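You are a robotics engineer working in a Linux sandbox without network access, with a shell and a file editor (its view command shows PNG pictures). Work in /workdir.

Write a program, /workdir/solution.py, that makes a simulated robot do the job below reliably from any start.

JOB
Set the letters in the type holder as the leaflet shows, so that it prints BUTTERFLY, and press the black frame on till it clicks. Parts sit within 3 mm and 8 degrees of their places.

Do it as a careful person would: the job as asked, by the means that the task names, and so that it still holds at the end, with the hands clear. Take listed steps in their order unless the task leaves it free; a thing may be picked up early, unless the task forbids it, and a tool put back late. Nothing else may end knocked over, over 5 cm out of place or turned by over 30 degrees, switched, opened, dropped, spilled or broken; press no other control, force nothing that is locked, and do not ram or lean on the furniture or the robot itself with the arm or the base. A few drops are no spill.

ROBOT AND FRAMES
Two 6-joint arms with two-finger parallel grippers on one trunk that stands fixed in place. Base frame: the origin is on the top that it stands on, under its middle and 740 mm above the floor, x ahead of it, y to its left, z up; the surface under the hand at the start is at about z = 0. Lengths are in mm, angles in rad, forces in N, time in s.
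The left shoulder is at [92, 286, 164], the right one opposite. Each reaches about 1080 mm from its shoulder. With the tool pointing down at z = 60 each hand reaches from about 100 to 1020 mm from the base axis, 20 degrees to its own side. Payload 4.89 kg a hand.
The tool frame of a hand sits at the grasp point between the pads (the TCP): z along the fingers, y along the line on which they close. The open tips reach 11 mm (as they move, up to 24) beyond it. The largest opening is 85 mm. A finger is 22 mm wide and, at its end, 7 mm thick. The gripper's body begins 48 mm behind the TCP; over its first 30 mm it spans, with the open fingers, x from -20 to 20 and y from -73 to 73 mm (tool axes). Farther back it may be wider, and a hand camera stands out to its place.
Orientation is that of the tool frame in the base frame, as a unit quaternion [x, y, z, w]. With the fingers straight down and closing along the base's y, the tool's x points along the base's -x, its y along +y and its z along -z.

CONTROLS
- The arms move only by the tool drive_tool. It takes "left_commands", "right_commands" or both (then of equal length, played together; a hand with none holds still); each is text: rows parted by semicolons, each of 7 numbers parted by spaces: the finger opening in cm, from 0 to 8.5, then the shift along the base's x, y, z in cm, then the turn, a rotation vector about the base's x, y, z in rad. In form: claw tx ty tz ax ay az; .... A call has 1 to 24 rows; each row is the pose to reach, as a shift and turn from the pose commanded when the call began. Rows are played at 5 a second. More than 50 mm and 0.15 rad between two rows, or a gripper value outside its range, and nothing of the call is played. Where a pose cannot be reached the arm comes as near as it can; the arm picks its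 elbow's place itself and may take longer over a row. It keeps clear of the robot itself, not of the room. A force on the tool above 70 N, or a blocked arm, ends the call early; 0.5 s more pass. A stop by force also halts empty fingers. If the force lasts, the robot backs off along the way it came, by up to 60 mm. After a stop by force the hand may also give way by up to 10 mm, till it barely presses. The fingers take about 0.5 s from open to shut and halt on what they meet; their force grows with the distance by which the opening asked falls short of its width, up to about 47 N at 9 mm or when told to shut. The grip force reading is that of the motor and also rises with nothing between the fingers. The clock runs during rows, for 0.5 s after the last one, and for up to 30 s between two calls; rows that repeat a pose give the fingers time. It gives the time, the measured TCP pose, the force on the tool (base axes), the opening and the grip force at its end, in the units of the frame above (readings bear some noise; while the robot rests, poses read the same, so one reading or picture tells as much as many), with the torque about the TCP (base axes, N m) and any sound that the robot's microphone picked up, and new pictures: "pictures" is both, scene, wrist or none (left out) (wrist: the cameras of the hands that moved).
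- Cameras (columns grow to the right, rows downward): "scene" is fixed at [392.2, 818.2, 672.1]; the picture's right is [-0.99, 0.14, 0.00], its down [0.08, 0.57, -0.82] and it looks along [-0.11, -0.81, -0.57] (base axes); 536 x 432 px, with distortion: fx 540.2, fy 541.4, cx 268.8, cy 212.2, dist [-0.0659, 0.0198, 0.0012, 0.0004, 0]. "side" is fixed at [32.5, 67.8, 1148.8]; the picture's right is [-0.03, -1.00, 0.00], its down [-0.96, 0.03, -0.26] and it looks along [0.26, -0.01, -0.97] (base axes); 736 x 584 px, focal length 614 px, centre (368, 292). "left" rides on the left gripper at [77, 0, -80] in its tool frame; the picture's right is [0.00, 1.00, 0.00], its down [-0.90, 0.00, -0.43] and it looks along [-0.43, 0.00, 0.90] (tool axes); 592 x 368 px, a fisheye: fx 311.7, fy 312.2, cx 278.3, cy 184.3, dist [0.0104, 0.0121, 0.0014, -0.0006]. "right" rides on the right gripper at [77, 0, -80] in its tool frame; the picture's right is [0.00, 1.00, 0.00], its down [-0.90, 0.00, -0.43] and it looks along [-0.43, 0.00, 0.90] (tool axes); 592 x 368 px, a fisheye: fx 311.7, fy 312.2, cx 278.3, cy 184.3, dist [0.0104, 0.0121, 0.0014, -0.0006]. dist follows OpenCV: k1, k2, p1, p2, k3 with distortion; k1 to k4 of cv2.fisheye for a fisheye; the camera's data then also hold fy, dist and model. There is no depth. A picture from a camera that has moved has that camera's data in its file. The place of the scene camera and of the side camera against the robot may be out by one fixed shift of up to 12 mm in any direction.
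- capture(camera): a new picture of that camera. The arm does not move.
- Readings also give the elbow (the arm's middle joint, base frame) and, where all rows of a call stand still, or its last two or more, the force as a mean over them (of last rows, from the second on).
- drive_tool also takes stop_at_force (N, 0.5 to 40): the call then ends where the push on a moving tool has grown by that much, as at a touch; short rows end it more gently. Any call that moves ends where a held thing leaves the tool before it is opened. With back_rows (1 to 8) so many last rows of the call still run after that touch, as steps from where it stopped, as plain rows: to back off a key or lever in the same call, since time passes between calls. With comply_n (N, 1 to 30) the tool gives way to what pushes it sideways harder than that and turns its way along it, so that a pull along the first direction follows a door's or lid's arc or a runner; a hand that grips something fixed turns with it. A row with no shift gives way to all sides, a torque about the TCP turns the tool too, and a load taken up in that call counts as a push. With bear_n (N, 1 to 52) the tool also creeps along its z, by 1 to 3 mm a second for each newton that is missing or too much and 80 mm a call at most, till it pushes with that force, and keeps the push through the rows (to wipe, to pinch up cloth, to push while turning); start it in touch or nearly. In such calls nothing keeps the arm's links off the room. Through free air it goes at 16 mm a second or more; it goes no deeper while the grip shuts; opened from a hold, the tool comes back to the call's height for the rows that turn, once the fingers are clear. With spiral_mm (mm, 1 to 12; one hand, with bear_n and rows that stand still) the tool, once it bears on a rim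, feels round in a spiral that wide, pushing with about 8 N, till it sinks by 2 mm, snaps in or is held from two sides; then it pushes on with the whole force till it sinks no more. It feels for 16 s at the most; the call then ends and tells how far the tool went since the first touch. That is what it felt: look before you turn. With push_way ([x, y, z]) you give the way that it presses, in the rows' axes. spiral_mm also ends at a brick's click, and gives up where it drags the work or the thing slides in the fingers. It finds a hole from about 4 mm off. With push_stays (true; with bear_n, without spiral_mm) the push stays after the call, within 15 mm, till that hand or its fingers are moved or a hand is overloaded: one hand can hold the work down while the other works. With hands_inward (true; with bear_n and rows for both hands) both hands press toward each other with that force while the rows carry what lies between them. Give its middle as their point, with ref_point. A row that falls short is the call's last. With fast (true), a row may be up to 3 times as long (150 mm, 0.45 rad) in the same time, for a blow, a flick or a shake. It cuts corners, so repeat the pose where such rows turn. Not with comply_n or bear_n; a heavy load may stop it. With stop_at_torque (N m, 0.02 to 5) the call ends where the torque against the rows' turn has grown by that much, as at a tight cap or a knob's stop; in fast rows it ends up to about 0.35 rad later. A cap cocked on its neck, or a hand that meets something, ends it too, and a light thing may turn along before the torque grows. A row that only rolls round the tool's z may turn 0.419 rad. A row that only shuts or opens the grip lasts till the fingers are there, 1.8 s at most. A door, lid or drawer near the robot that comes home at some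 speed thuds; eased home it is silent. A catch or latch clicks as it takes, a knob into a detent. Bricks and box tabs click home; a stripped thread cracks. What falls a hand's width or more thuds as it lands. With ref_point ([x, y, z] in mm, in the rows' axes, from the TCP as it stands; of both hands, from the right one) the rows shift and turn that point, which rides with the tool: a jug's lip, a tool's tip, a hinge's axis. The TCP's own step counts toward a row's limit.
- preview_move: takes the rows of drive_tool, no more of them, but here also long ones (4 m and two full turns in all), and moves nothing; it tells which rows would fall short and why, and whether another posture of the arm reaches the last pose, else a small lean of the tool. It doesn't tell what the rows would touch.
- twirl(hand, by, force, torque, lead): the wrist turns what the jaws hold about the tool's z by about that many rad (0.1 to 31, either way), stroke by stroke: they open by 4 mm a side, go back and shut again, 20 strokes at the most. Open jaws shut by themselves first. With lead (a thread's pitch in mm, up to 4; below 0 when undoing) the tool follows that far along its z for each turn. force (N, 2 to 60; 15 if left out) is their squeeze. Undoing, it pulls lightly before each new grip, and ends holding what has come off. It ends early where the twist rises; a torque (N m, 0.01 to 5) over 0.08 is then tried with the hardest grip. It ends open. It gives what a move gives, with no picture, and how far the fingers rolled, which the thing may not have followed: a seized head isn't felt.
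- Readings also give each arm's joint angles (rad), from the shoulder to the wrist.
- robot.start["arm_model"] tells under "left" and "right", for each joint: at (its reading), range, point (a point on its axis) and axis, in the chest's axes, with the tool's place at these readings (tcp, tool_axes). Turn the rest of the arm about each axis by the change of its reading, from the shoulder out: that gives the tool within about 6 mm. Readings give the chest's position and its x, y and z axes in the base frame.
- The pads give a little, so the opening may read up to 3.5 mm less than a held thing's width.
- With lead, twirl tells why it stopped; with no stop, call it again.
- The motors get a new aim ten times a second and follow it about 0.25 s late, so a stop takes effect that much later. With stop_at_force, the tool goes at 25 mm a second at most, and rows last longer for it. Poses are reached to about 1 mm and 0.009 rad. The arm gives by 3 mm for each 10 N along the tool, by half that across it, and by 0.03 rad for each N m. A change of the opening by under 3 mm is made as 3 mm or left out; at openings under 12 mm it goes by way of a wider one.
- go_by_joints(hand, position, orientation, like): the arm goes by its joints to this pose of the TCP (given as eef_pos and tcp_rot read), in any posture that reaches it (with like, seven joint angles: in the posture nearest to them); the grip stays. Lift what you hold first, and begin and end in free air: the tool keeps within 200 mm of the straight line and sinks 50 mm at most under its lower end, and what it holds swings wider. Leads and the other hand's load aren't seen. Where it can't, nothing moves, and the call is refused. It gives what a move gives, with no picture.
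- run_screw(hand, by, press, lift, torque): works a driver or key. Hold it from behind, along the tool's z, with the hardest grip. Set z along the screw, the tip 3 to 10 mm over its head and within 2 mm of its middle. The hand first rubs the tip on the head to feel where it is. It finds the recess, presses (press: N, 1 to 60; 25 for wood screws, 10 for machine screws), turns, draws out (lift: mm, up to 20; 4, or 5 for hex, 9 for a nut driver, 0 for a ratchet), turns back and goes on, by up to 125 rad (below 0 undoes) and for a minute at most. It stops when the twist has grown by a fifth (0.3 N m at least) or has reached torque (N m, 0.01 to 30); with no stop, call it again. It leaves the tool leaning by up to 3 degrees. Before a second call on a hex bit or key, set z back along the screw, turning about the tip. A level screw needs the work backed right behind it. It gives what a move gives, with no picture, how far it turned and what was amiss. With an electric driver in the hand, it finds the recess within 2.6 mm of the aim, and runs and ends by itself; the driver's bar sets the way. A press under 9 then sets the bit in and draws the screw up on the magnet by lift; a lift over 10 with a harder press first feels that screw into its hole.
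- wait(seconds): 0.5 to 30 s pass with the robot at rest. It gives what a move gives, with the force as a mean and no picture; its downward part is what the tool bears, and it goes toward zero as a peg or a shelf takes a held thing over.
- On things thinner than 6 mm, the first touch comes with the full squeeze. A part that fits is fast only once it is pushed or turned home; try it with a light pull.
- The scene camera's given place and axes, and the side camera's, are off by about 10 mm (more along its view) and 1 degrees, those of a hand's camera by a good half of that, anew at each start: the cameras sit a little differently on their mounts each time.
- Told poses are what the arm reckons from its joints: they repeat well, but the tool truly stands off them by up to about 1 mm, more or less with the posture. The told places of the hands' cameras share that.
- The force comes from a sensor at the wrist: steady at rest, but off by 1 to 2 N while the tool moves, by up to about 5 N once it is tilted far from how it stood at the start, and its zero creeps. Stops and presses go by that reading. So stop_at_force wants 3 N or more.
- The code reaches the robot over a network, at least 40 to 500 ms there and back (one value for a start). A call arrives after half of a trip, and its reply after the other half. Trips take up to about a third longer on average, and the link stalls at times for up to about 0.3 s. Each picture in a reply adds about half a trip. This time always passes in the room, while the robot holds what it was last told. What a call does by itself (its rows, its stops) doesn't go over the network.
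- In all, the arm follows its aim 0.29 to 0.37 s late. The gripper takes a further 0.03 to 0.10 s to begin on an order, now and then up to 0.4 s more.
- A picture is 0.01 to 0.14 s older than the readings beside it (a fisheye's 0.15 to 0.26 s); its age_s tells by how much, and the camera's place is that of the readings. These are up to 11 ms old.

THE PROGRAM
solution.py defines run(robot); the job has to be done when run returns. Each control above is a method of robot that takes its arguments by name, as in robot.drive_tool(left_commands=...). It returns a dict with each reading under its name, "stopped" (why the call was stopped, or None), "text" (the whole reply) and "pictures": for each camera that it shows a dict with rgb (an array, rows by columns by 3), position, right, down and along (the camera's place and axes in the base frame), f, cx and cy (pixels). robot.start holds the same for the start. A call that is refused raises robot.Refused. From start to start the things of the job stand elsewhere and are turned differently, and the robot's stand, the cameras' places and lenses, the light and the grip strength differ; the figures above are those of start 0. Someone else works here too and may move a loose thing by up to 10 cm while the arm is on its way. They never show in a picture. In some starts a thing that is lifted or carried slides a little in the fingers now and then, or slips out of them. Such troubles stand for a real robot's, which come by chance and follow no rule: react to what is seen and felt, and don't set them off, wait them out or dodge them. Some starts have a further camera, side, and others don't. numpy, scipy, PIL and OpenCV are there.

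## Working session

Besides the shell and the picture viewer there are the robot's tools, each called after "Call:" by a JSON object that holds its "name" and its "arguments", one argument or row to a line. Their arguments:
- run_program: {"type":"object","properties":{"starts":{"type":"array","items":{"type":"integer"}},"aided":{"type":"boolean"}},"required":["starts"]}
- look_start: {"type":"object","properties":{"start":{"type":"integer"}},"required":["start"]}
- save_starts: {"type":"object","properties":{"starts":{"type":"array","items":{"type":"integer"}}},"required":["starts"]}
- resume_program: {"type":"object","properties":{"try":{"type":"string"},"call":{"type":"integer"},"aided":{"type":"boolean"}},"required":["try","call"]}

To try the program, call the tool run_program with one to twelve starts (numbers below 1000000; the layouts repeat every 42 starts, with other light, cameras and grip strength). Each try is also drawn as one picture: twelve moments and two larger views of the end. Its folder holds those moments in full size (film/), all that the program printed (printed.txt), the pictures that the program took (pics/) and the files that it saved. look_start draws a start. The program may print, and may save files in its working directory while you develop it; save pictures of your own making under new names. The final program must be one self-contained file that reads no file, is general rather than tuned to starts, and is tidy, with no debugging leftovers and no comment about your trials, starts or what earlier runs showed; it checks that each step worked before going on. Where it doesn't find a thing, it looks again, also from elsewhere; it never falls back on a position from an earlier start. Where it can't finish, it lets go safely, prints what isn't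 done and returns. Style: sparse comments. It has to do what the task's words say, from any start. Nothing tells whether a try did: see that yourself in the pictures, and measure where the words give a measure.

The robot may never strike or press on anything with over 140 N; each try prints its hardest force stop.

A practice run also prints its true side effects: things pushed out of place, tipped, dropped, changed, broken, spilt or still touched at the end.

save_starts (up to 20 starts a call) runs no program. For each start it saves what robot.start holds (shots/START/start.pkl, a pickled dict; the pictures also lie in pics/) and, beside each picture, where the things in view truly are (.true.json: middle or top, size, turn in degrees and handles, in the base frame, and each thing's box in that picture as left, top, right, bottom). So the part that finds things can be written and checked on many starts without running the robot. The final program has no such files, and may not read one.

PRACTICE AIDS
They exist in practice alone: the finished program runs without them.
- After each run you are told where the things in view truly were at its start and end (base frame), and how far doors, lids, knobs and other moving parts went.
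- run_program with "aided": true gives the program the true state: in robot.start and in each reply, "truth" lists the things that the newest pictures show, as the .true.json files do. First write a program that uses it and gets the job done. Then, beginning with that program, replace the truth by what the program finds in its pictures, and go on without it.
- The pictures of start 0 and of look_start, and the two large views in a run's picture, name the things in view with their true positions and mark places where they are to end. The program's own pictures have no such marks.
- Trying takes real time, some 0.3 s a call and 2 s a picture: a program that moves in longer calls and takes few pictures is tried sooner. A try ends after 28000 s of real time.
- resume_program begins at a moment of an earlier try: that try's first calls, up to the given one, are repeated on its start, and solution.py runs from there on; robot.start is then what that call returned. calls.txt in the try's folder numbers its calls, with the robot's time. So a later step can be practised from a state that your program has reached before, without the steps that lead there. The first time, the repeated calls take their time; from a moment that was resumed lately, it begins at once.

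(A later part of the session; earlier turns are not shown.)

```bash
cd /workdir; cat src/k_job.py
```

```text
# ---------------------------------------------------------------- the job

SQUEEZE = 9
FRAME_GRIP, FRAME_WIDTH, RAILS_GAP = pose(24 * Z) @ DOWN, 42, 25
NUDGES = [(0, 0), (-0.9, 0), (0.9, 0), (0, 0.9), (0, -0.9), (0, 0), (-1.5, 0.7), (1.5, -0.7), (-1.5, -0.7), (1.5, 0.7)]


class Job:
    def __init__(self, robot):
        self.scene = Scene(robot)
        self.planner = Planner(self.scene)
        self.arm = self.thing = self.held = self.width = self.source = None
        self.clicked = False

    # ---- holding things

    def creep(self, goal, force=6):
        """Move slowly until something is touched. Tells whether it was."""
        return self.checked(self.arm.slide(goal, stride=2, stop_at_force=force))

    def guide(self, goal, **options):
        """A straight move with a load that should touch nothing. Tells what stopped it, if anything did."""
        return self.checked(self.arm.slide(goal, stop_at_force=12, **options))

    def carry(self, goal, **options):
        try:
            self.scene.travel(self.arm, goal, **options)
        except Trouble as trouble:
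            self.checked(str(trouble))
            raise
        self.checked(None)

    def checked(self, stopped):
        """Make sure after a move that the load is still there."""
        if self.thing and stopped and 'left the tool' in stopped:
            note('left', self.arm.gap)  # dev
            self.arm.grip(self.arm.opening)
        if self.thing and self.arm.gap < self.width - 5:
            self.let_go()
            self.scene.rise(self.arm)
            raise Lost(place(self.arm.tcp))
        return stopped

    def approach(self, thing, grasp):
        """Bring the open hand near a thing, and take a picture."""
        scene, tool = self.scene, thing.pose @ grasp.grip
        self.arm, near = grasp.arm, pose(grasp.away) @ tool
        scene.park(scene.other(self.arm), grasp.idle)
        scene.travel(self.arm, near, grasp.width + SPARE, [line(near, tool)], hold=2, pictures='wrist')
        return scene.snap(self.arm)

    def take(self, thing, grasp):
        arm, tool = self.arm, thing.pose @ grasp.grip
        near = pose(0.7 * grasp.away) @ tool
        stopped = arm.follow(np.concatenate([line(arm.aim, near), line(near, tool)]), stride=10, stop_at_force=8)
        if not stopped:
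            arm.grip(grasp.width - SQUEEZE)
            note('gap', arm.gap)  # dev
        if stopped or abs(arm.gap - grasp.width + 1) > 3:
            arm.grip(grasp.width + SPARE)
            arm.withdraw(grasp.away)
            raise Trouble(stopped or 'the grip missed')
        self.scene.replace(thing, None)
        self.thing, self.width, self.source = thing, grasp.width, (thing.pose, grasp.away)
        self.hold(inv(grasp.grip))
        self.guide(pose(grasp.away) @ tool)

    def hold(self, T):
        self.held, self.scene.load = T, self.thing.shape.boxes.at(T)

    def let_go(self):
        self.thing, self.scene.load = None, Boxes()
        self.arm.grip(self.width + SPARE)

    def measure_hold(self, view):
        """See how the load sits in the fingers."""
        shape, T = self.thing.shape, view.tool @ self.held
        shifts = grid(np.arange(-8, 9), [0], np.arange(-5, 11)) @ view.tool[:3, :3].T
        poses = displaced(T, np.outer(np.linspace(-0.3, 0.3, 13), [0, 0, 0, *view.tool[:3, 1]]))
        scores = search(shape, poses, shifts, [view], 2) - 0.004 * norm(shifts, axis=1)
        i, j = np.unravel_index(np.argmax(scores), scores.shape)
        guesses = [Thing(shape, T, HELD), Thing(shape, pose(shifts[j]) @ poses[i], HELD)]
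        matches = [fit([guess], [view], (3, 2, 1.5)) for guess in guesses]
        best = int(matches[1] > matches[0] + 0.07)
        note('hold', np.array(matches), offset(T, guesses[best].pose))  # dev
        if matches[best] > 0.3:
            self.hold(inv(view.tool) @ guesses[best].pose)

    def put_down(self, stand, away):
        thing, arm = self.thing, self.arm
        self.carry(pose(away) @ stand @ inv(self.held), hold=2, pictures='wrist')
        self.measure_hold(self.scene.snap(arm))
        tool = stand @ inv(self.held)
        if not self.guide(pose(6 * unit(away)) @ tool):
            self.creep(pose(-4 * Z) @ tool, 4)
        note('put', place(arm.tcp) - place(tool))  # dev
        thing.pose = thing.expected = pose((place(arm.tcp) - place(tool)) * [1, 1, 0]) @ stand
        self.let_go()
        self.scene.things.append(thing)
        arm.withdraw(away)

    def put_back(self):
        """Return the load, if there is one, to where it came from."""
        if self.thing:
            try:
                self.put_down(*self.source)
            except Lost:
                pass

    def sight_holder(self, over):
        """Bring the load over the holder, wherever that stands now, and see how it is held."""
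        scene = self.scene
        for _ in range(3):
            before = scene.holder.middle
            self.carry(scene.holder.pose @ over @ inv(self.held), hold=2, pictures='wrist')
            view = scene.snap(self.arm)
            if not scene.follow_holder(view, 40, 0.1, scene.load.at(view.tool)):
                scene.recover_holder(self.arm)
            if norm(scene.holder.middle - before) < 8:
                return self.measure_hold(view)
        raise Trouble('the holder does not stay in its place')

    def lower(self, seat, nudge, clear):
        """Let the load down from the clear height onto its seat. Goes up again, and tells so, if it catches."""
        tool = seat @ pose([*nudge, 0]) @ inv(self.held)
        self.checked(self.arm.slide(pose(clear * Z) @ tool))
        self.creep(pose(-2 * Z) @ tool)
        note('down', nudge, place(inv(seat) @ self.arm.tcp @ self.held))  # dev
        if place(self.arm.tcp)[2] - place(tool)[2] < 4.5:
            return True
        self.checked(self.arm.slide(pose(clear * Z) @ tool))
        return False

    def hover(self, seat, height):
        """Go level, and then down, to a height over a seat. Tells what stopped it, if anything did."""
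        goal = pose(height * Z) @ seat @ inv(self.held)
        self.checked(self.arm.slide(pose(max(0, place(self.arm.aim)[2] - place(goal)[2]) * Z) @ goal))
        return self.guide(goal, hold=2, pictures='wrist')

    # ---- the stamps

    def pick(self, stamp, grasp):
        """Take a stamp after a last look at it, unless that look calls for a new plan."""
        seen = self.scene.review(stamp, self.approach(stamp, grasp))
        if seen is None:
            raise Lost(stamp.middle)
        change = offset(stamp.pose, seen.pose)
        note('seen', seen.letter, seen.match, seen.likeness, change)  # dev
        if seen.letter == stamp.letter and norm(change[3:]) < 0.25:
            tool = seen.pose @ grasp.grip
            if self.scene.room(self.arm, line(pose(grasp.away) @ tool, tool), grasp.width + SPARE, [seen]).min() > 0.5:
                self.take(seen, grasp)
            elif norm(change[:3]) < 1:
                raise Trouble('no room for the fingers')

    def insert(self, index):
        scene, arm, stamp = self.scene, self.arm, self.thing
        self.sight_holder(pose([pocket_x(max(index, 4)), 0, 82]))
        for nudge in NUDGES:
            if nudge == (0, 0):
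                stopped = self.hover(scene.seat(index), 15)
                view = scene.snap(arm)
                if stopped or not scene.follow_holder(view, 0, 0, scene.load.at(view.tool)):
                    self.guide(pose(45 * Z) @ arm.aim)
                    raise Trouble(stopped or 'the holder has moved')
                self.measure_hold(view)
            if self.lower(scene.seat(index), nudge, 13):
                break
        else:
            self.guide(pose(45 * Z) @ arm.aim)
            raise Trouble('the stamp does not go in')
        self.let_go()
        arm.withdraw(55 * Z, hold=2, pictures='wrist')
        view = scene.snap(arm)
        scene.follow_holder(view, 0, 0, stamp.shape.boxes.at(scene.seat(index)))
        if not self.sits(index, view) and not self.sits(index, scene.look(place(scene.seat(index)), 150)):
            raise Lost(place(scene.seat(index)))
        stamp.pose = scene.seat(index)
        scene.seated.append(stamp)
        scene.things.append(stamp)

    def sits(self, index, view):
        """Whether the view shows the right letter, the right way round, in a pocket."""
        seat = self.scene.seat(index)
        stamp = Stamp(seat, HELD)
        if view:
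            stamp.study([view], self.scene.in_the_way(self.scene.seated[index:index + 1]))
        miss = offset(seat, stamp.pose)
        note('sits', stamp.letter, stamp.match, stamp.likeness, miss)  # dev
        return stamp.letter == WORD[index] and norm(miss[:3]) < 3 and norm(miss[3:]) < 0.14

    def advance(self, stamps, index):
        """Set one of the stamps, or bring it a step closer to that."""
        for stamp in sorted(stamps, key=lambda stamp: (len(stamp.failed), tilt(stamp.pose) > 0.6, -stamp.merit)):
            for grasp in self.planner.plans(stamp):
                note('>', WORD[index], stamp.letter, stamp.middle, round(np.degrees(tilt(stamp.pose))), grasp.name, grasp.stand is not None and place(grasp.stand))  # dev
                try:
                    self.pick(stamp, grasp)
                    if self.thing and grasp.stand is None:
                        self.insert(index)
                    elif self.thing:
                        self.put_down(grasp.stand, grasp.stand_away)
                        stamp.failed.clear()
                    return
                except Lost:
                    raise
                except Trouble as trouble:
                    note('trouble', trouble)  # dev
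                    stamp.failed.add(grasp.name)
                    if self.thing or stamp not in self.scene.things:
                        return self.put_back()
        raise Trouble('no arm can take the stamp')

    def set_letter(self, index):
        hint = None
        for _ in range(20):
            stamps, hint = self.scene.candidates(WORD[index], hint), None
            try:
                self.advance(stamps, index)
            except Lost as lost:
                note('lost', lost.where)  # dev
                hint = lost.where
            if len(self.scene.seated) > index:
                return
        raise Trouble('too many attempts')

    # ---- the frame

    def pick_frame(self, hint):
        scene = self.scene
        first = scene.sight_frame(hint)
        grips = np.array([FRAME_GRIP, HALF_TURN @ FRAME_GRIP])
        for grasp in self.planner.options(scene.frame, grips, np.full(2, FRAME_WIDTH), [0, 1], np.zeros(2)):
            if scene.strain(grasp.arm, scene.frame_seat()[None] @ grasp.grip, grasp.idle) < 1.5:
                note('> frame', scene.frame.middle, yaw(scene.frame.pose), grasp.name)  # dev
                try:
                    view = self.approach(scene.frame, grasp)
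                except NoWay:
                    continue
                if not scene.follow_frame([view] if scene.frame.slack is LEVEL else [first, view]):
                    raise Lost(scene.frame.middle)
                return self.take(scene.frame, grasp)
        raise Trouble('no arm can take the frame')

    def lower_frame(self):
        scene, frame = self.scene, self.thing
        for nudge in NUDGES:
            if nudge == (0, 0):
                self.sight_holder(pose([0, -55, 75]))
                self.hover(scene.frame_seat(), 25)
                self.arm.sounds = ''
            if self.lower(scene.frame_seat(), nudge, 24):
                frame.pose = scene.frame_seat()
                scene.things.append(frame)
                return self.let_go()
        raise Trouble('the frame does not go over the letters')

    def press_frame(self):
        """Press on both rails with the fingertips, harder and harder, until it clicks."""
        arm = self.arm
        above = self.scene.frame_seat() @ pose((14 + fingertip(RAILS_GAP)) * Z) @ pose(R=self.held[:3, :3].T)
        arm.withdraw(16 * Z)
        arm.grip(RAILS_GAP)
        for along in 0, 40, -40, 0:
            tool = above @ pose(along * X)
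            arm.slide(tool)
            self.creep(pose(-10 * Z) @ tool)
            for force in 20, 35, 52:
                if not self.clicked:
                    arm.drive(np.zeros((8, 6)), bear_n=force)
                    self.clicked = 'snap' in arm.sounds or 'click' in arm.sounds
                    note('press', force, place(arm.tcp), arm.force, arm.sounds)  # dev
            arm.withdraw(10 * Z)
            if self.clicked:
                return

    def fit_frame(self):
        hint = None
        for _ in range(6):
            try:
                self.pick_frame(hint)
                hint = None
                self.lower_frame()
                self.press_frame()
            except Lost as lost:
                note('lost', lost.where)  # dev
                hint = lost.where
            except Trouble as trouble:
                note('trouble', trouble)  # dev
                self.put_back()
            if self.clicked:
                return
        raise Trouble('the frame does not click on')

    # ---- the whole

    def work(self):
        self.scene.survey()
        note('survey', self.scene.holder.middle, self.scene.frame and self.scene.frame.middle, self.scene.leaflet in self.scene.things, ''.join(s.letter or '?' for s in self.scene.stamps))  # dev
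        checkpoint(self, 's')  # dev
        for index in range(len(WORD)):
            self.set_letter(index)
            checkpoint(self, index)  # dev
        self.fit_frame()

    def leave(self):
        """Put down what is still held, and lift both hands clear."""
        try:
            self.put_back()
        except Trouble:
            self.creep(pose(-place(self.arm.aim)[2] * Z) @ self.arm.aim, 4)
            self.let_go()
        for arm in self.scene.arms:
            self.scene.rise(arm, 220)


def run(robot):
    job = Job(robot)
    try:
        job.work()
    except (Trouble, robot.Refused) as trouble:
        missing = WORD[len(job.scene.seated):]
        print(f'Not done ({trouble}): ' + (f'the letters {missing} are not set, and ' if missing else '') + 'the frame is not on.')
    else:
        print(f'{WORD} is set, and the frame has clicked on.')
    job.leave()
```

```bash
cd /workdir; cat src/c_view.py src/d_shapes.py src/e_cell.py
```

```text
# ---------------------------------------------------------------- pictures

BINS = 12


def sample(image, uv):
    flat = uv.reshape(-1, 2).astype(np.float32)
    padded = np.resize(flat, (-(-max(len(flat), 1) // 1024), 1024, 2))
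    values = cv2.remap(image, padded, None, cv2.INTER_CUBIC, borderMode=cv2.BORDER_REPLICATE)
    return values.reshape(-1, *image.shape[2:])[:len(flat)].reshape(uv.shape[:-1] + image.shape[2:])


def blur(image, sigma):
    return cv2.GaussianBlur(image, (0, 0), sigma)


def disc(radius):
    return cv2.getStructuringElement(cv2.MORPH_ELLIPSE, (2 * radius + 1, 2 * radius + 1))


class View:
    """A picture of a hand camera, with the capsules of the robot's links as they stood."""

    def __init__(self, arm, picture, links):
        self.arm, self.lens, self.links = arm, picture, links
        axes = Rotation.from_matrix(np.column_stack([picture['right'], picture['down'], picture['along']])).as_matrix()
        self.tool = pose(place(arm.tcp), axes @ MOUNT[:3, :3].T)
        self.fingers = hand_boxes(arm.gap, True).at(self.tool)
        self.rgb = picture['rgb']
        self.size = np.array(self.rgb.shape[1::-1])
        self.noise = np.median(norm(np.diff(self.tone, axis=1), axis=2))
        self.known = np.full(self.rgb.shape[:2], np.nan, np.float32)
        self.focal, self.centre = np.array([picture['f'], picture['fy']]), np.array([picture['cx'], picture['cy']])

    @property
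    def camera(self):
        return self.tool @ MOUNT @ self.arm.mount

    @property
    def eye(self):
        return place(self.camera)

    @property
    def tone(self):
        return self.filtered()[0]

    def bend(self, angle):
        return angle * np.polyval([*self.lens['dist'][::-1], 1], angle ** 2)

    def pixels(self, local):
        radius = norm(local[..., :2], axis=-1, keepdims=True) + 1e-9
        return self.centre + self.focal * local[..., :2] / radius * self.bend(np.arctan2(radius, local[..., 2:]))

    def project(self, points):
        camera = self.camera
        return self.pixels((points - place(camera)) @ camera[:3, :3])

    def rays(self, uv):
        flat = (uv - self.centre) / self.focal
        radius = norm(flat, axis=-1, keepdims=True) + 1e-9
        angles = np.linspace(0, 1.5, 300)
        angle = np.interp(radius, self.bend(angles), angles)
        return np.concatenate([flat / radius * np.sin(angle), np.cos(angle)], -1) @ self.camera[:3, :3].T

    def ground(self, uv, height):
        """Where the rays of these pixels meet a level."""
        rays = self.rays(uv)
        return self.eye + rays * (height - self.eye[2]) / np.minimum(rays[..., 2:], -0.05)

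    def shows(self, points, boxes=Boxes(), margin=4):
        """Whether the points are in the picture, and behind neither the robot nor the boxes."""
        uv, eye = self.project(points), self.eye
        seen = ((uv > margin) & (uv < self.size - 1 - margin)).all(-1)
        seen[seen] = ~(self.fingers.grown(1) + boxes).hide(points[seen], eye)
        for a, b, radius in self.links:
            seen[seen] = segment_distance(a, b, eye, points[seen]) > radius - 12
        return seen

    @functools.lru_cache(maxsize=48)
    def filtered(self):
        """Tones with even noise; the strength, from 0 to 1, and the direction of sharp edges."""
        tone = blur(np.sqrt(self.rgb.astype(np.float32) + 8), 0.6)
        dy, dx = np.gradient(blur(tone, 0.6), axis=(0, 1))
        xx, xy, yy = (blur(dot(a, b), 0.7) for a, b in ((dx, dx), (dx, dy), (dy, dy)))
        slope = np.sqrt(np.hypot(xx - yy, 2 * xy))
        sharp = slope - 0.8 * cv2.morphologyEx(slope, cv2.MORPH_OPEN, disc(4))
        sharp = np.maximum(sharp - 1.5 * np.median(sharp), 0)
        ridge = np.clip(4 * slope / (cv2.dilate(slope, disc(1)) + 1e-6) - 3, 0, 1)
        return tone, ridge * sharp / (sharp + 0.12), np.arctan2(2 * xy, xx - yy) / 2

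    def discount(self, points, directions):
        """Let these edges, which are explained, speak for nothing else."""
        for a, b in self.project(points[:, None] + directions[:, None] * [[-5], [5]]):
            cv2.line(self.known, a.round().astype(int), b.round().astype(int), np.arctan2(*(b - a) * [1, -1]), 4)
        View.evidence.cache_clear()

    def is_known(self, uv, normals):
        u, v = uv.round().astype(int).T
        return np.cos(2 * (np.arctan2(normals[:, 1], normals[:, 0]) - self.known[v, u])) > 0.6

    def fresh_edges(self):
        _, strength, direction = self.filtered()
        return strength * ~(np.cos(2 * (direction - self.known)) > 0.3), direction

    def evidence(self, reach):
        """For each direction of an edge's normal, how much speaks for such an edge within reach of each pixel."""
        strength, direction = self.fresh_edges()
        maps = np.array([strength * np.maximum(np.cos(2 * (direction - i * np.pi / BINS)), 0) ** 3 for i in range(BINS)])
        maps = np.array([blur(cv2.dilate(m, disc(reach - 1)), 0.4 * reach + 0.3) for m in maps])
        return np.pad(maps - 0.7 * maps.mean(0), ((0, 0), (1, 1), (1, 1)))

    def clutter(self, points, radius):
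        """How many edges of differing directions lie within so many mm of each point."""
        strength, direction = self.fresh_edges()
        sums = cv2.integral(np.maximum(strength - 0.2, 0)[..., None] * np.dstack([direction * 0 + 1, np.cos(2 * direction), np.sin(2 * direction)]))
        uv, half = self.project(points), radius * self.focal / norm(points - self.eye, axis=1, keepdims=True)
        (u0, v0), (u1, v1) = (np.clip(uv + side * half + 1, 0, self.size).astype(int).T for side in (-1, 1))
        inside = sums[v1, u1] - sums[v0, u1] - sums[v1, u0] + sums[v0, u0]
        return (inside[:, 0] - norm(inside[:, 1:], axis=1)) / half[:, 0]

    def chroma(self, points):
        """Logarithms of red and of blue over green."""
        logs = np.log(sample(self.tone, self.project(points)))
        return 2 * (logs[:, ::2] - logs[:, 1:2])

    def trace(self, points, directions):
        """Pixels of edge points and the edges' normals, which point to their right."""
        uv = self.project(points)
        along = unit(self.project(points + 0.1 * directions) - uv + 1e-9)
        return uv, along[..., ::-1] * [-1, 1]

    def find_edges(self, uv, normals, colours, reach):
        """Distance along each normal to the edge nearby, and its contrast."""
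        steps = np.arange(-reach - 1, reach + 1.01, 0.25)
        across, along = uv[:, None] + steps[:, None] * normals[:, None], normals[:, None, ::-1] * [1, -1]
        profiles = (sample(self.tone, across - 0.7 * along) + sample(self.tone, across + 0.7 * along)) / 2
        change, steps = profiles[:, 4:] - profiles[:, :-4], steps[2:-2]
        slope = np.where(colours.any(1)[:, None], dot(change, colours[:, None]), norm(change, axis=2))
        before, here, after = slope[:, :-2], slope[:, 1:-1], slope[:, 2:]
        peaks = np.where((here >= before) & (here > after), np.maximum(here, 0), 0)
        pick = np.arange(len(uv)), np.argmax(np.sqrt(peaks) * np.exp(-0.5 * (steps[1:-1] / reach) ** 2), 1)
        shift = (before - after)[pick] / np.minimum((before - 2 * here + after)[pick], -1e-6) / 8
        return steps[1:-1][pick[1]] + np.clip(shift, -0.25, 0.25), peaks[pick]


# ---------------------------------------------------------------- models of the things

PITCH = 17.2
HOLDER_TOP, POCKET_FLOOR, BOARD_TOP, FRAME_REST = 32, 21.7, 8, 17
HALF_HEIGHT = 15.5
ANY, BRASS, WOOD, DARK = (0, 0, 0), (0.5, 0.85, 0), (0.7, 0, -0.7), (0.58, 0.58, 0.58)


def edge(a, b, spacing, colour=ANY):
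    """Points along an edge: place, direction, and the change of colour from its left to its right."""
    a, b = np.array(a, float), np.array(b, float)
    count = max(2, round(norm(b - a) / spacing))
    share = 0.06 + 0.88 * (np.arange(count) + 0.5) / count
    return np.hstack([a + np.outer(share, b - a), np.tile([*unit(b - a), *colour], (count, 1))])


def outline(x, y, z, spacing, colour=ANY, middle=0):
    """A level rectangle; the ends of a long one get more points."""
    corners = np.array([(-x, -y, z), (x, -y, z), (x, y, z), (-x, y, z)]) + middle * X
    return np.vstack([edge(corners[i - 1], corners[i], spacing / (1 + 2 * (x > 3 * y and i % 2 == 0)), colour) for i in range(4)])


def uprights(x, y, low, high, spacing):
    return np.vstack([edge((a, b, low), (a, b, high), spacing) for a, b in grid([-x, x], [-y, y])])


class Shape:
    def __init__(self, edges, boxes):
        self.edges, self.boxes = np.vstack([np.zeros((0, 9)), *edges]), boxes


def pocket_x(index):
    return (4 - index) * PITCH


# A stamp's z points to its rubber face, its y to the top of its letter; the origin is its middle.
STAMP = Shape([outline(7, 11.95, -15.2, 4), outline(7, 11.95, -6.5, 4), uprights(6.9, 11.9, -15.5, -6.5, 4),
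               uprights(6.85, 8.9, -6.5, 13, 4), outline(6.7, 8.6, 14.2, 3)],
              Boxes.spanning((-7, 7, -12, 12, -15.5, -6.5), (-6.8, 6.8, -8.7, 8.7, -6.5, 14.2)))
HOLDER = Shape([outline(83.95, 23.3, HOLDER_TOP, 6)] + [outline(7.7, 12.85, 30.9, 5, BRASS, pocket_x(i)) for i in range(9)],
               Boxes.spanning((-85, 85, -28, 28, 0, 20), (-84, 84, -23.2, 23.2, 20, 31)))
BOARD = Shape([outline(124.5, 114.5, BOARD_TOP, 7, WOOD)], Boxes.spanning((-130, 130, -120, 120, 0, BOARD_TOP)))
BOARD_RIM = Shape([BOARD.edges, outline(130, 120, BOARD_TOP, 7), outline(130, 120, 0, 7)], BOARD.boxes)
FRAME = Shape([outline(83.9, 20.9, 7.85, 4), outline(76.6, 10, 7.85, 4), outline(83.9, 20.8, 0, 5)],
              Boxes.spanning((-84, 84, -21, -10, 0, 7.9), (-84, 84, 10, 21, 0, 7.9),
                             (-84, -76.5, -10, 10, 0, 7.9), (76.5, 84, -10, 10, 0, 7.9)))
LEAFLET = Shape([edge((0, 210, 0), (0, -210, 0), 8), edge((0, -210, 0), (50, -210, 100), 8), edge((50, 210, 100), (0, 210, 0), 8)],
                Boxes.spanning((0, 300, -210, 210, -3, 297)).at(turn(Y, 0.464)))
TABLE_END = edge((0, -200, 0), (0, 200, 0), 5)
WALL = Shape([TABLE_END], Boxes.spanning((5, 300, -1500, 1500, 0, 1200)))
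SHELF = Shape([TABLE_END], Boxes.spanning((5, 600, -1500, 1500, 0, 280)))
ACROSS = turn(Z, -np.pi / 2)


LEVEL = np.array([30, 30, 0.1, 0.001, 0.001, 0.5])
NEARLY_LEVEL = np.array([30, 30, 1, 0.004, 0.004, 0.5])
LOOSE = np.array([30, 30, 3, 0.15, 0.15, 0.5])
ANYHOW = np.array([30, 30, 12, 0.1, 0.1, 0.5])
HELD = np.array([2, 2, 1, 0.04, 0.04, 0.02])


class Thing:
    def __init__(self, shape, T=pose(), slack=LEVEL):
        self.shape, self.pose, self.expected, self.slack = shape, T, T, slack
        self.failed = set()

    @property
    def boxes(self):
        return self.shape.boxes.at(self.pose)

    @property
    def middle(self):
        return place(self.pose)


# ---------------------------------------------------------------- moving among the things

TABLE = Boxes.spanning((-900, 900, -900, 900, -100, 0))
TRANSIT_GAP, SELF_GAP = 18, 30
BEARINGS = (0.7, 1.4, 0, -0.5)


def parked(bearing=BEARINGS[0]):
    """Joint angles of an arm that stands up out of the way."""
    return np.array([bearing, -0.05, 0.55, 0.5, np.pi / 2, 0])


class Cell:
    """Both arms and what they must keep clear of. One arm works while the other is parked."""

    def __init__(self, robot):
        self.left, self.right = self.arms = Arm(robot, 'left'), Arm(robot, 'right')
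        self.things, self.holder = [], None
        self.load = Boxes()

    def other(self, arm):
        return self.left if arm is self.right else self.right

    def obstacles(self, but=()):
        return sum((thing.boxes for thing in self.things if thing not in but), TABLE)

    def support(self, points):
        """Height of the table or the board under each point."""
        boards = sum((thing.boxes for thing in self.things if thing.shape is BOARD), Boxes())
        return BOARD_TOP * (boards.distance(points * [1, 1, 0] + Z) < 0)

    def is_parked(self, arm):
        return abs(arm.joints - parked())[1:5].max() < 0.05

    def freedom(self, arm, poses, idle=None):
        """The arm's room to the robot itself. The other arm has the joint angles idle, or else stays as it is."""
        return arm.freedom(arm.solve(poses), POLE + self.other(arm).links(idle))

    def strain(self, arm, poses, idle):
        """A cost for coming close to the robot itself."""
        return np.maximum(0, SELF_GAP - self.freedom(arm, poses, idle)) / 16

    def clearance(self, arm, poses, opening, but=(), idle=None):
        """At each pose, the arm's room to the things and to the robot itself."""
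        gap, freedom = np.full(len(poses), -1e3), self.freedom(arm, poses, idle)
        free = freedom > -25
        if free.any():
            obstacles = self.obstacles(but)
            gap[free] = (hand_boxes(opening) + self.load).gap_to(obstacles, poses[free])
            _, trunk, hand = arm.chain(arm.solve(poses[free]))
            for a, b, radius in trunk[4:5] + hand[:2]:
                gap[free] = np.minimum(gap[free], obstacles.distance(np.stack([a, b])).min(0) - radius - 10)
        return np.stack([gap, freedom], -1)

    def room(self, arm, poses, opening, but=(), idle=None):
        """The arm's room to the things at each pose; far below zero where it cannot go."""
        gap, freedom = self.clearance(arm, poses, opening, but, idle).T
        return np.where(freedom > 0, gap, -1e3)

    def leg(self, arm, a, b, opening, need):
        """A clear path between two sets of joint angles: straight if it can be, else as the joints go."""
        ends = place(arm.chain(np.array([a, b]))[0])
        count = int(max(norm(ends[1] - ends[0]) / 7, abs(b - a).sum() / 0.03)) + 2
        share = np.linspace(0, 1, count)[:, None]
        swung = arm.chain(a + share * (b - a))[0]
        for path in pose(ends[0] + share * (ends[1] - ends[0]), swung[:, :3, :3]), swung:
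            if abs(np.diff(arm.solve(path), axis=0)).max() < 0.12:
                if (self.clearance(arm, path[1:-1:2], opening) >= need).all():
                    return path[1:]
        return None

    def route(self, arm, goal, opening, margin):
        """The quickest chain of clear paths to the goal, by way of raised poses."""
        ends = np.array([arm.aim, goal])
        raised = [pose(height * Z) @ end for end in ends for height in (50, 150)]
        raised += [end @ pose(-90 * Z) for end in ends]
        hubs = pose(grid([300, 440], [-420 * arm.sign, -200 * arm.sign, 40 * arm.sign], [220, 360]), DOWN[:3, :3])
        nodes = arm.solve(np.concatenate([ends, raised, hubs]))
        nodes[-len(hubs):, 5] = nodes[:2, 5].mean()
        poses = arm.chain(nodes)[0]
        need = np.minimum(self.clearance(arm, poses, opening) - [1, 3], [TRANSIT_GAP, margin])
        usable = [i for i in range(len(nodes)) if i < 2 or (need[i] >= [TRANSIT_GAP, need[:2, 1].min()]).all()]
        time = np.maximum(norm(place(poses)[:, None] - place(poses), axis=-1) / 230, abs(nodes[:, None] - nodes).max(-1) / 0.7)
        reached, queue = {0: []}, [(time[0, i] + time[i, 1] + 0.3 * (i != 1), time[0, i], 0, i) for i in usable[1:]]
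        heapq.heapify(queue)
        while queue and 1 not in reached and need[1].min() > -4:
            _, spent, a, b = heapq.heappop(queue)
            path = None if b in reached else self.leg(arm, nodes[a], nodes[b], opening, np.minimum(need[a], need[b]))
            if path is not None:
                reached[b] = reached[a] + [path]
                for c in usable:
                    if c not in reached:
                        total = spent + 0.3 + time[b, c]
                        heapq.heappush(queue, (total + time[c, 1] + 0.3 * (c != 1), total, b, c))
        return reached.get(1)

    def passable(self, arm, paths):
        return self.freedom(arm, np.concatenate(paths)).min() > SELF_GAP + 10 or arm.confirms(paths)

    def travel(self, arm, goal, opening=None, onward=(), **options):
        """Take the hand to a pose through free air, provided that it can go on from there along the onward paths."""
        opening = arm.opening if opening is None else opening
        for margin in SELF_GAP, 2 * SELF_GAP, 0:
            legs = self.route(arm, goal, max(opening, arm.gap), margin)
            if legs and self.passable(arm, [*legs, *onward]):
                stopped = None
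                for path in legs:
                    stopped = stopped or arm.follow(path, opening, **(options if path is legs[-1] else {}))
                if not stopped:
                    return
                if stopped != 'fell short':
                    raise Trouble(stopped)
        raise NoWay('no clear way for the arm')

    def rise(self, arm, height=120):
        if place(arm.aim)[2] < height:
            arm.withdraw((height - place(arm.aim)[2]) * Z)

    def park(self, arm, joints):
        if abs(arm.joints - joints)[:5].max() > 0.05:
            self.travel(arm, arm.chain(np.append(joints[:5], np.clip(arm.joints[5], -1.5, 1.5)))[0])

    def snap(self, arm):
        """The picture that came with the arm's last reply, or a new one."""
        pictures = arm.reply.get('pictures') or {}
        if arm.side not in pictures:
            pictures = arm.robot.capture(camera=arm.side)['pictures']
        return View(arm, pictures[arm.side], POLE + arm.links()[:5] + self.other(arm).links())

    def look(self, point, distance, towards=Z, within=2, arms=None, right=None):
        """Take a picture of a point from within an angle of the given side; None where no arm can."""
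        leans = np.array([(0, 0, 0)] + [lean * np.array([np.cos(t), np.sin(t), 0]) for lean in (0.25, 0.5, 0.75, 1)
                                        for t in np.arange(12) * np.pi / 6])
        leans = leans[rot(leans)[:, :, 2] @ unit(towards) > np.cos(within)]
        sights = (pose(point, rot(leans))[:, None] @ DOWN @ turn(Z, np.arange(12) * np.pi / 6)).reshape(-1, 4, 4)
        variants = [(1, 0, 0), (1.3, 0, 1.5), (1.1, 0.5, 1.2), (1.1, -0.5, 1.2)]
        cameras = np.concatenate([sights @ pose(-far * distance * Z) @ turn(Y, aside) @ turn(X, -0.13) for far, aside, _ in variants])
        poses, eyes = cameras @ inv(MOUNT), place(cameras)
        wish = 9 * np.arccos(np.clip(unit(eyes - point) @ unit(towards), -1, 1)) + np.repeat(np.array(variants)[:, 2], len(sights))
        if right is not None:
            wish += 9 * (1 - cameras[:, :3, 0] @ right)
        options = []
        for arm in arms or self.arms:
            joints, opening = arm.solve(poses), self.sight_opening(arm)
            cost = wish + abs(joints - arm.joints).max(-1) + norm(place(poses) - place(arm.tcp), axis=-1) / 300
            cost += 2 * (not self.is_parked(self.other(arm))) + 2 * self.strain(arm, poses, parked())
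            fine = self.room(arm, poses, opening, idle=parked()) > TRANSIT_GAP
            for a, b, radius in POLE + arm.chain(joints)[1] + self.other(arm).links(parked()):
                fine &= segment_distance(a, b, eyes, point + 0 * eyes) > radius - 15
            options += [(cost[i], i, arm.sign, arm) for i in np.flatnonzero(fine)]
        for _, i, _, arm in sorted(options)[:4]:
            self.park(self.other(arm), parked())
            try:
                self.travel(arm, poses[i], self.sight_opening(arm), hold=2, pictures='wrist')
                return self.snap(arm)
            except NoWay:
                continue
        return None

    def sight_opening(self, arm):
        return arm.opening if len(self.load.poses) else WIDE
```

```bash
cd /workdir; cat src/f_grasp.py src/g_fit.py
```

```text
# ---------------------------------------------------------------- ways to hold a stamp

# The hold for setting a stamp: from above, clear of the letter before it, the camera over the empty pockets.
SETTING_GRIP = pose([-3, 0, 21.5]) @ DOWN
APPROACH = 50
SPARE = 12


def stamp_grips():
    """Tool poses in the stamp's frame, with the width held, the area under each pad, and a number for each tool direction."""
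    grips = []
    foot = Boxes.spanning((-9, 9, -15, 15, -16, -6.5))
    for closing, width, across, depth, face in ((Y, 18, X, Z, grid(np.arange(-6.5, 7), np.arange(-6, 14))),
                                                (X, 14, Y, Z, grid(np.arange(-8.5, 9), np.arange(-6, 14))),
                                                (Z, 31, X, Y, grid(np.arange(-6, 7), np.arange(-8, 9)))):
        centres = grid(np.arange(-16, 17, 2), np.arange(-16, 25, 2)) @ [across, depth]
        for sign, pitch in itertools.product((1, -1), np.arange(36) * np.pi / 18):
            axes = pose(R=np.column_stack([np.cross(sign * closing, -depth), sign * closing, -depth]))
            poses = pose(centres) @ axes @ turn(Y, pitch) @ pose(-15 * Z)
            under = apply(inv(poses), face @ [across, depth])
            area = ((abs(under[..., 0]) < 11) & (abs(under[..., 2] - 6) < 18)).sum(1)
            fine = (area > 55) & ((hand_boxes(width, True).gap_to(foot, poses) > 1.5) | (width == 31))
            kind = len(grips)
            grips += [(T, width, a, kind) for T, a in zip(poses[fine], area[fine])]
    return [np.array(column) for column in zip(*grips)]


GRIPS, GRIP_WIDTHS, GRIP_AREAS, GRIP_KINDS = stamp_grips()


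def tilt(T):
    return np.arccos(np.clip(T[..., 2, 2], -1, 1))


def lean(tools):
    return np.pi - tilt(tools)


class Grasp:
    """How to take a stamp, and where to put it down if it cannot go straight to the holder."""

    def __init__(self, arm, bearing, grip, width, away, kind):
        self.arm, self.idle, self.grip, self.width, self.away = arm, parked(bearing), grip, width, away
        self.name = arm.side, bearing, kind
        self.stand = self.stand_away = None


class Planner:
    def __init__(self, cell):
        self.cell = cell

    def ways_in(self, arm, idle, tools, opening, but):
        """For each tool pose, the shift to a free pose from which it is reached in a line; nan where there is none."""
        ways = np.full((len(tools), 3), np.nan)
        clear = self.cell.room(arm, tools, opening, but, idle) > 1.5
        for away in APPROACH * Z + 0 * place(tools), -APPROACH * tools[:, :3, 2]:
            left = clear & np.isnan(ways[:, 0])
            for share, need in (1, 10), (0.6, 2), (0.3, 2):
                left[left] = self.cell.room(arm, pose(share * away[left]) @ tools[left], opening, but, idle) > need
            left[left] = abs(arm.solve(pose(away[left]) @ tools[left]) - arm.solve(tools[left])).max(-1) < 0.8
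            ways[left] = away[left]
        return ways

    def grips(self, stamp):
        """The best grip of each kind that the fingers have room for, with its cost."""
        tools = stamp.pose @ GRIPS
        obstacles = self.cell.obstacles([stamp])
        gap = np.full(len(tools), -1.)
        for width in set(GRIP_WIDTHS):
            some = (GRIP_WIDTHS == width) & (lean(tools) < 1.2)
            gap[some] = (hand_boxes(width + SPARE, True) + hand_boxes(width, True)).gap_to(obstacles, tools[some], 3)
        cost = (250 / np.minimum(GRIP_AREAS, 230) - 0.3 * gap + 0.5 * lean(tools) ** 2 + 0.3 * (GRIP_WIDTHS == 14)
                + 1.5 * (GRIP_WIDTHS == 31))
        order = np.flatnonzero(gap > 1.8)
        order = order[np.argsort(cost[order])]
        best = order[np.unique(GRIP_KINDS[order], return_index=True)[1]]
        return best, cost[best]

    def spots(self, stamp):
        """Level places with room around them, the handiest first."""
        points = grid(np.arange(150, 520, 20), np.arange(-400, 401, 20), [0])
        corners = self.cell.support(points[:, None] + grid([-32, 32], [-32, 32], [0]))
        points[:, 2] = corners.max(1)
        others = [thing for thing in self.cell.things if thing is not stamp and thing.shape is not BOARD]
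        room = sum((thing.boxes for thing in others), Boxes()).distance(points + 15 * Z)
        reach = np.min([norm((points - arm.shoulder)[:, :2], axis=1) for arm in self.cell.arms], 0)
        cost = (norm(points - stamp.middle, axis=1) / 400 - np.minimum(room, 90) / 40 - np.minimum(reach, 400) / 100
                - 0.4 * (points[:, 2] > 0))
        chosen = []
        for i in np.argsort(cost):
            if np.ptp(corners[i]) == 0 and room[i] > 40 and all(norm(points[i] - p) > 50 for p in chosen):
                chosen.append(points[i])
        return np.array(chosen[:10]).reshape(-1, 3)

    def stands(self, stamp, rests):
        """Poses to put the stamp down in, from which an arm can go on with it, with a cost for each arm."""
        spots = self.spots(stamp)
        stands, costs = [], []
        for rest, onward, width in rests:
            poses = (pose(spots)[:, None] @ turn(Z, np.arange(12) * np.pi / 6) @ rest).reshape(-1, 4, 4)
            able = np.array([np.isfinite(self.ways_in(arm, parked(), poses @ onward, width + SPARE + 8, [stamp])[:, 0])
                             & (self.cell.strain(arm, poses @ onward, parked()) == 0) for arm in self.cell.arms])
            rank = np.repeat(np.arange(len(spots)), 12) * 0.1
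            stands.append(poses[able.any(0)])
            costs.append((rank + ~able)[:, able.any(0)])
        return np.concatenate(stands), dict(zip(self.cell.arms, np.hstack(costs)))

    def options(self, stamp, grips, widths, kinds, costs):
        """Those of the grips that an arm can come in for, the cheapest first."""
        near, far = sorted(self.cell.arms, key=lambda arm: arm.sign * stamp.middle[1] + 120 * self.cell.is_parked(arm))
        setups = [(near, BEARINGS[0], 0)] + [(far, bearing, 0.4 + 0.1 * i) for i, bearing in enumerate(BEARINGS)]
        options = []
        for (arm, bearing, extra), width in itertools.product(setups, set(widths)):
            some = np.flatnonzero(widths == width)
            tools = stamp.pose @ grips[some]
            ways = self.ways_in(arm, parked(bearing), tools, width + SPARE, [stamp])
            total = costs[some] + extra + self.cell.strain(arm, tools, parked(bearing))
            options += [(cost, Grasp(arm, bearing, grips[i], width, away, kinds[i]))
                        for i, away, cost in zip(some, ways, total) if np.isfinite(away[0])]
        return [grasp for cost, grasp in sorted(options, key=lambda option: option[0]) if grasp.name not in stamp.failed]

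    def plans(self, stamp):
        """Straight to the holder if it can be; else stand it up at a free spot; else lay it down at one."""
        if tilt(stamp.pose) < 0.6:
            yield from self.options(stamp, SETTING_GRIP[None], np.array([18]), [-1], np.zeros(1))
        best, cost = self.grips(stamp)
        options = self.options(stamp, GRIPS[best], GRIP_WIDTHS[best], GRIP_KINDS[best], cost)
        for rests in (STANDING, LYING) if options else ():
            stands, stand_cost = self.stands(stamp, rests)
            for grasp in options:
                arm, tools = grasp.arm, stands @ grasp.grip
                some = np.flatnonzero(lean(tools) < 1.15)
                ways = self.ways_in(arm, grasp.idle, tools[some], grasp.width + SPARE, [stamp])
                some, ways = some[np.isfinite(ways[:, 0])], ways[np.isfinite(ways[:, 0])]
                if len(some) and grasp.name not in stamp.failed:
                    swing = abs(arm.solve(tools[some]) - arm.solve(stamp.pose @ grasp.grip)).max(-1)
                    j = np.argmin(stand_cost[arm][some] + 0.3 * swing + 2 * self.cell.strain(arm, tools[some], grasp.idle))
                    grasp.stand, grasp.stand_away = stands[some[j]], ways[j]
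                    yield grasp


def raising(rest, width):
    """A resting pose of a lying stamp, with a grip that can stand it up."""
    tools = rest @ GRIPS
    fine = ((GRIP_WIDTHS == width) & (abs(lean(tools) - 1) < 0.11) & (lean(GRIPS) < 0.75) & (tools[:, 2, 0] > 0)
            & (hand_boxes(width, True).gap_to(TABLE, tools) > 2))
    return rest, GRIPS[np.argmax(GRIP_AREAS * fine)], width


UPRIGHT = pose(HALF_HEIGHT * Z)
UPSIDE_DOWN = UPRIGHT @ turn(X, np.pi)
ON_BROAD_SIDE = [pose(7 * Z) @ turn(Y, sign * np.pi / 2) for sign in (1, -1)]
ON_NARROW_SIDE = [pose(10.9 * Z) @ turn(X, sign * 1.72) for sign in (1, -1)]
STANDING = [(UPRIGHT, SETTING_GRIP, 18)]
LYING = [raising(rest, 18) for rest in ON_BROAD_SIDE] + [raising(rest, 14) for rest in ON_NARROW_SIDE]


# ---------------------------------------------------------------- fitting models to pictures

def visible_edges(shape, T, view, boxes=Boxes()):
    """Points, directions and colours of those edge points that the view shows of a shape at pose T."""
    points, directions = apply(T, shape.edges[:, :3]), shape.edges[:, 3:6] @ T[:3, :3].T
    seen = view.shows(points, shape.boxes.grown(-0.25).at(T) + boxes)
    seen[seen] = ~view.is_known(*view.trace(points[seen], directions[seen]))
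    return points[seen], directions[seen], shape.edges[seen, 6:]


def direction_bin(normals):
    return np.round(np.arctan2(normals[..., 1], normals[..., 0]) * BINS / np.pi).astype(int) % BINS


def search(shape, poses, shifts, views, reach):
    """How well the edges show, for each pose moved by each of the shifts. The shifts have to be small."""
    total, count = np.zeros((len(poses), len(shifts))), np.zeros(len(poses))
    middle = place(poses).mean(0)
    for view in views:
        points, directions = apply(poses, shape.edges[:, :3]), shape.edges[:, 3:6] @ np.swapaxes(poses[:, :3, :3], 1, 2)
        eyes = apply(inv(poses), view.eye[None])
        seen = view.shows(points) & ~shape.boxes.grown(-0.25).hide(shape.edges[None, :, :3], eyes)
        uv, normals = view.trace(points, directions)
        maps = view.evidence(reach)
        bins = direction_bin(normals)
        moves = (view.project(middle + shifts) - view.project(middle)).astype(np.float32)
        for i in np.flatnonzero(seen.any(1)):
            u, v = (np.clip(uv[i, seen[i], k, None].astype(np.float32) + moves[:, k] + 1.5, 0, view.size[k] + 1).astype(int)
                    for k in (0, 1))
            total[i] += maps[bins[i, seen[i], None], v, u].sum(0)
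        count += seen.sum(1)
    return total / (count[:, None] + 0.15 * len(shape.edges))


def sweep(shape, rests, positions, views):
    """The best of the poses that a shape takes when each resting pose is carried to each of the positions."""
    edges = shape.edges[::1 + len(shape.edges) // 130]
    scores = np.zeros((len(rests), len(positions)))
    for view, (i, rest) in itertools.product(views, enumerate(rests)):
        uv, normals = view.trace(apply(rest, edges[:, :3]) + positions[:, None], edges[:, 3:6] @ rest[:3, :3].T)
        u, v = np.moveaxis(np.clip(uv + 1.5, 0, view.size + 1).astype(int), -1, 0)
        scores[i] += view.evidence(3)[direction_bin(normals), v, u].mean(1)
    i, j = np.unravel_index(np.argmax(scores), scores.shape)
    return pose(positions[j]) @ rests[i]


def fit(things, views, reaches, boxes=Boxes(), arms=()):
    """Move the things, and the camera mounts of the given arms, until the models' edges lie on the pictures'.

    Each thing is drawn to its expected pose as firmly as its slack says. Tells the share of edge points that match.
    """
    slack = np.concatenate([thing.slack for thing in things] + [MOUNT_SLACK] * len(arms))
    for reach in reaches:
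        rows, misses, trust = [], [], []
        for (i, thing), view in itertools.product(enumerate(things), views):
            points, directions, colours = visible_edges(thing.shape, thing.pose, view, boxes)
            uv, normals = view.trace(points, directions)
            miss, contrast = view.find_edges(uv, normals, colours, reach)
            slope = 100 * dot(view.project(points[:, None] + 0.01 * np.eye(3)) - uv[:, None], normals[:, None])
            row = np.zeros((len(points), len(slack) // 6, 6))
            row[:, i] = np.hstack([slope, np.cross(points - thing.middle, slope)])
            if view.arm in arms:
                axes = view.camera[:3, :3]
                row[:, len(things) + arms.index(view.arm)] = -np.hstack([slope @ axes, np.cross(points - view.eye, slope) @ axes])
            rows.append(row.reshape(-1, len(slack)))
            misses.append(miss)
            trust.append(np.clip((contrast - 0.15) / 0.6, 0, 1))
        rows, misses, trust = np.vstack(rows), np.concatenate(misses), np.concatenate(trust)
        pull = np.concatenate([offset(thing.pose, thing.expected) for thing in things] + [-offset(pose(), arm.mount) for arm in arms])
        left = misses
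        for scale in np.maximum(0.8, reach / np.linspace(1.2, 4, 6)):
            weighted = rows.T * trust / (1 + (left / scale) ** 2) ** 2
            step = np.linalg.solve(weighted @ rows + np.diag(slack ** -2), weighted @ misses + pull / slack ** 2)
            left = misses - rows @ step
        steps = step.reshape(-1, 6)
        for thing, step in zip(things, steps):
            thing.pose = displaced(thing.pose, step)
        for arm, step in zip(arms, steps[len(things):]):
            arm.mount = arm.mount @ twist(step)
    return (trust * np.exp(-left ** 2)).sum() / (len(trust) + 10)


def locate(shape, around, spread, swing, views, step=5, heights=(0,), slack=LEVEL, boxes=Boxes()):
    """Find a level thing within so many mm and rad of a pose. Tells how well it matches, too."""
    size = np.ptp(shape.edges[:, :2], axis=0).max()
    positions = place(around) + grid(*(np.arange(-(s // step), s // step + 1) * step for s in spread), heights)
    angles = np.linspace(-swing, swing, 2 * int(swing * size / step / 2.5) + 1)
    thing = Thing(shape, sweep(shape, turn(Z, angles) @ pose(R=around[:3, :3]), positions, views), slack)
    return thing, fit([thing], views, (4, 3, 2, 2), boxes)


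def calibrate(arm, thing, views):
    """Work out how the camera sits on the hand from several views of a thing. Tells how well they then agree."""
    arm.mount, start, points = pose(), thing.pose, thing.shape.edges[::5, :3]
    sightings = [locate(thing.shape, start, (39, 39), 0.06, [view], 3, np.arange(-24, 25, 6), LEVEL + 12 * np.eye(6)[2])[0] for view in views]
    seen = [view.project(apply(sighting.pose, points)) for view, sighting in zip(views, sightings)]

    def misses(v):
        arm.mount, thing.pose = twist(v[:6]), displaced(start, v[6:])
        return np.concatenate([(view.project(apply(thing.pose, points)) - uv).ravel() / 4 for view, uv in zip(views, seen)]
                              + [v[:6] / MOUNT_SLACK, offset(thing.pose, thing.expected) / thing.slack])

    misses(least_squares(misses, np.zeros(12), x_scale=np.tile(MOUNT_SLACK, 2)).x)
    return fit([thing], views, (3, 2, 1.5), arms=[arm])
```

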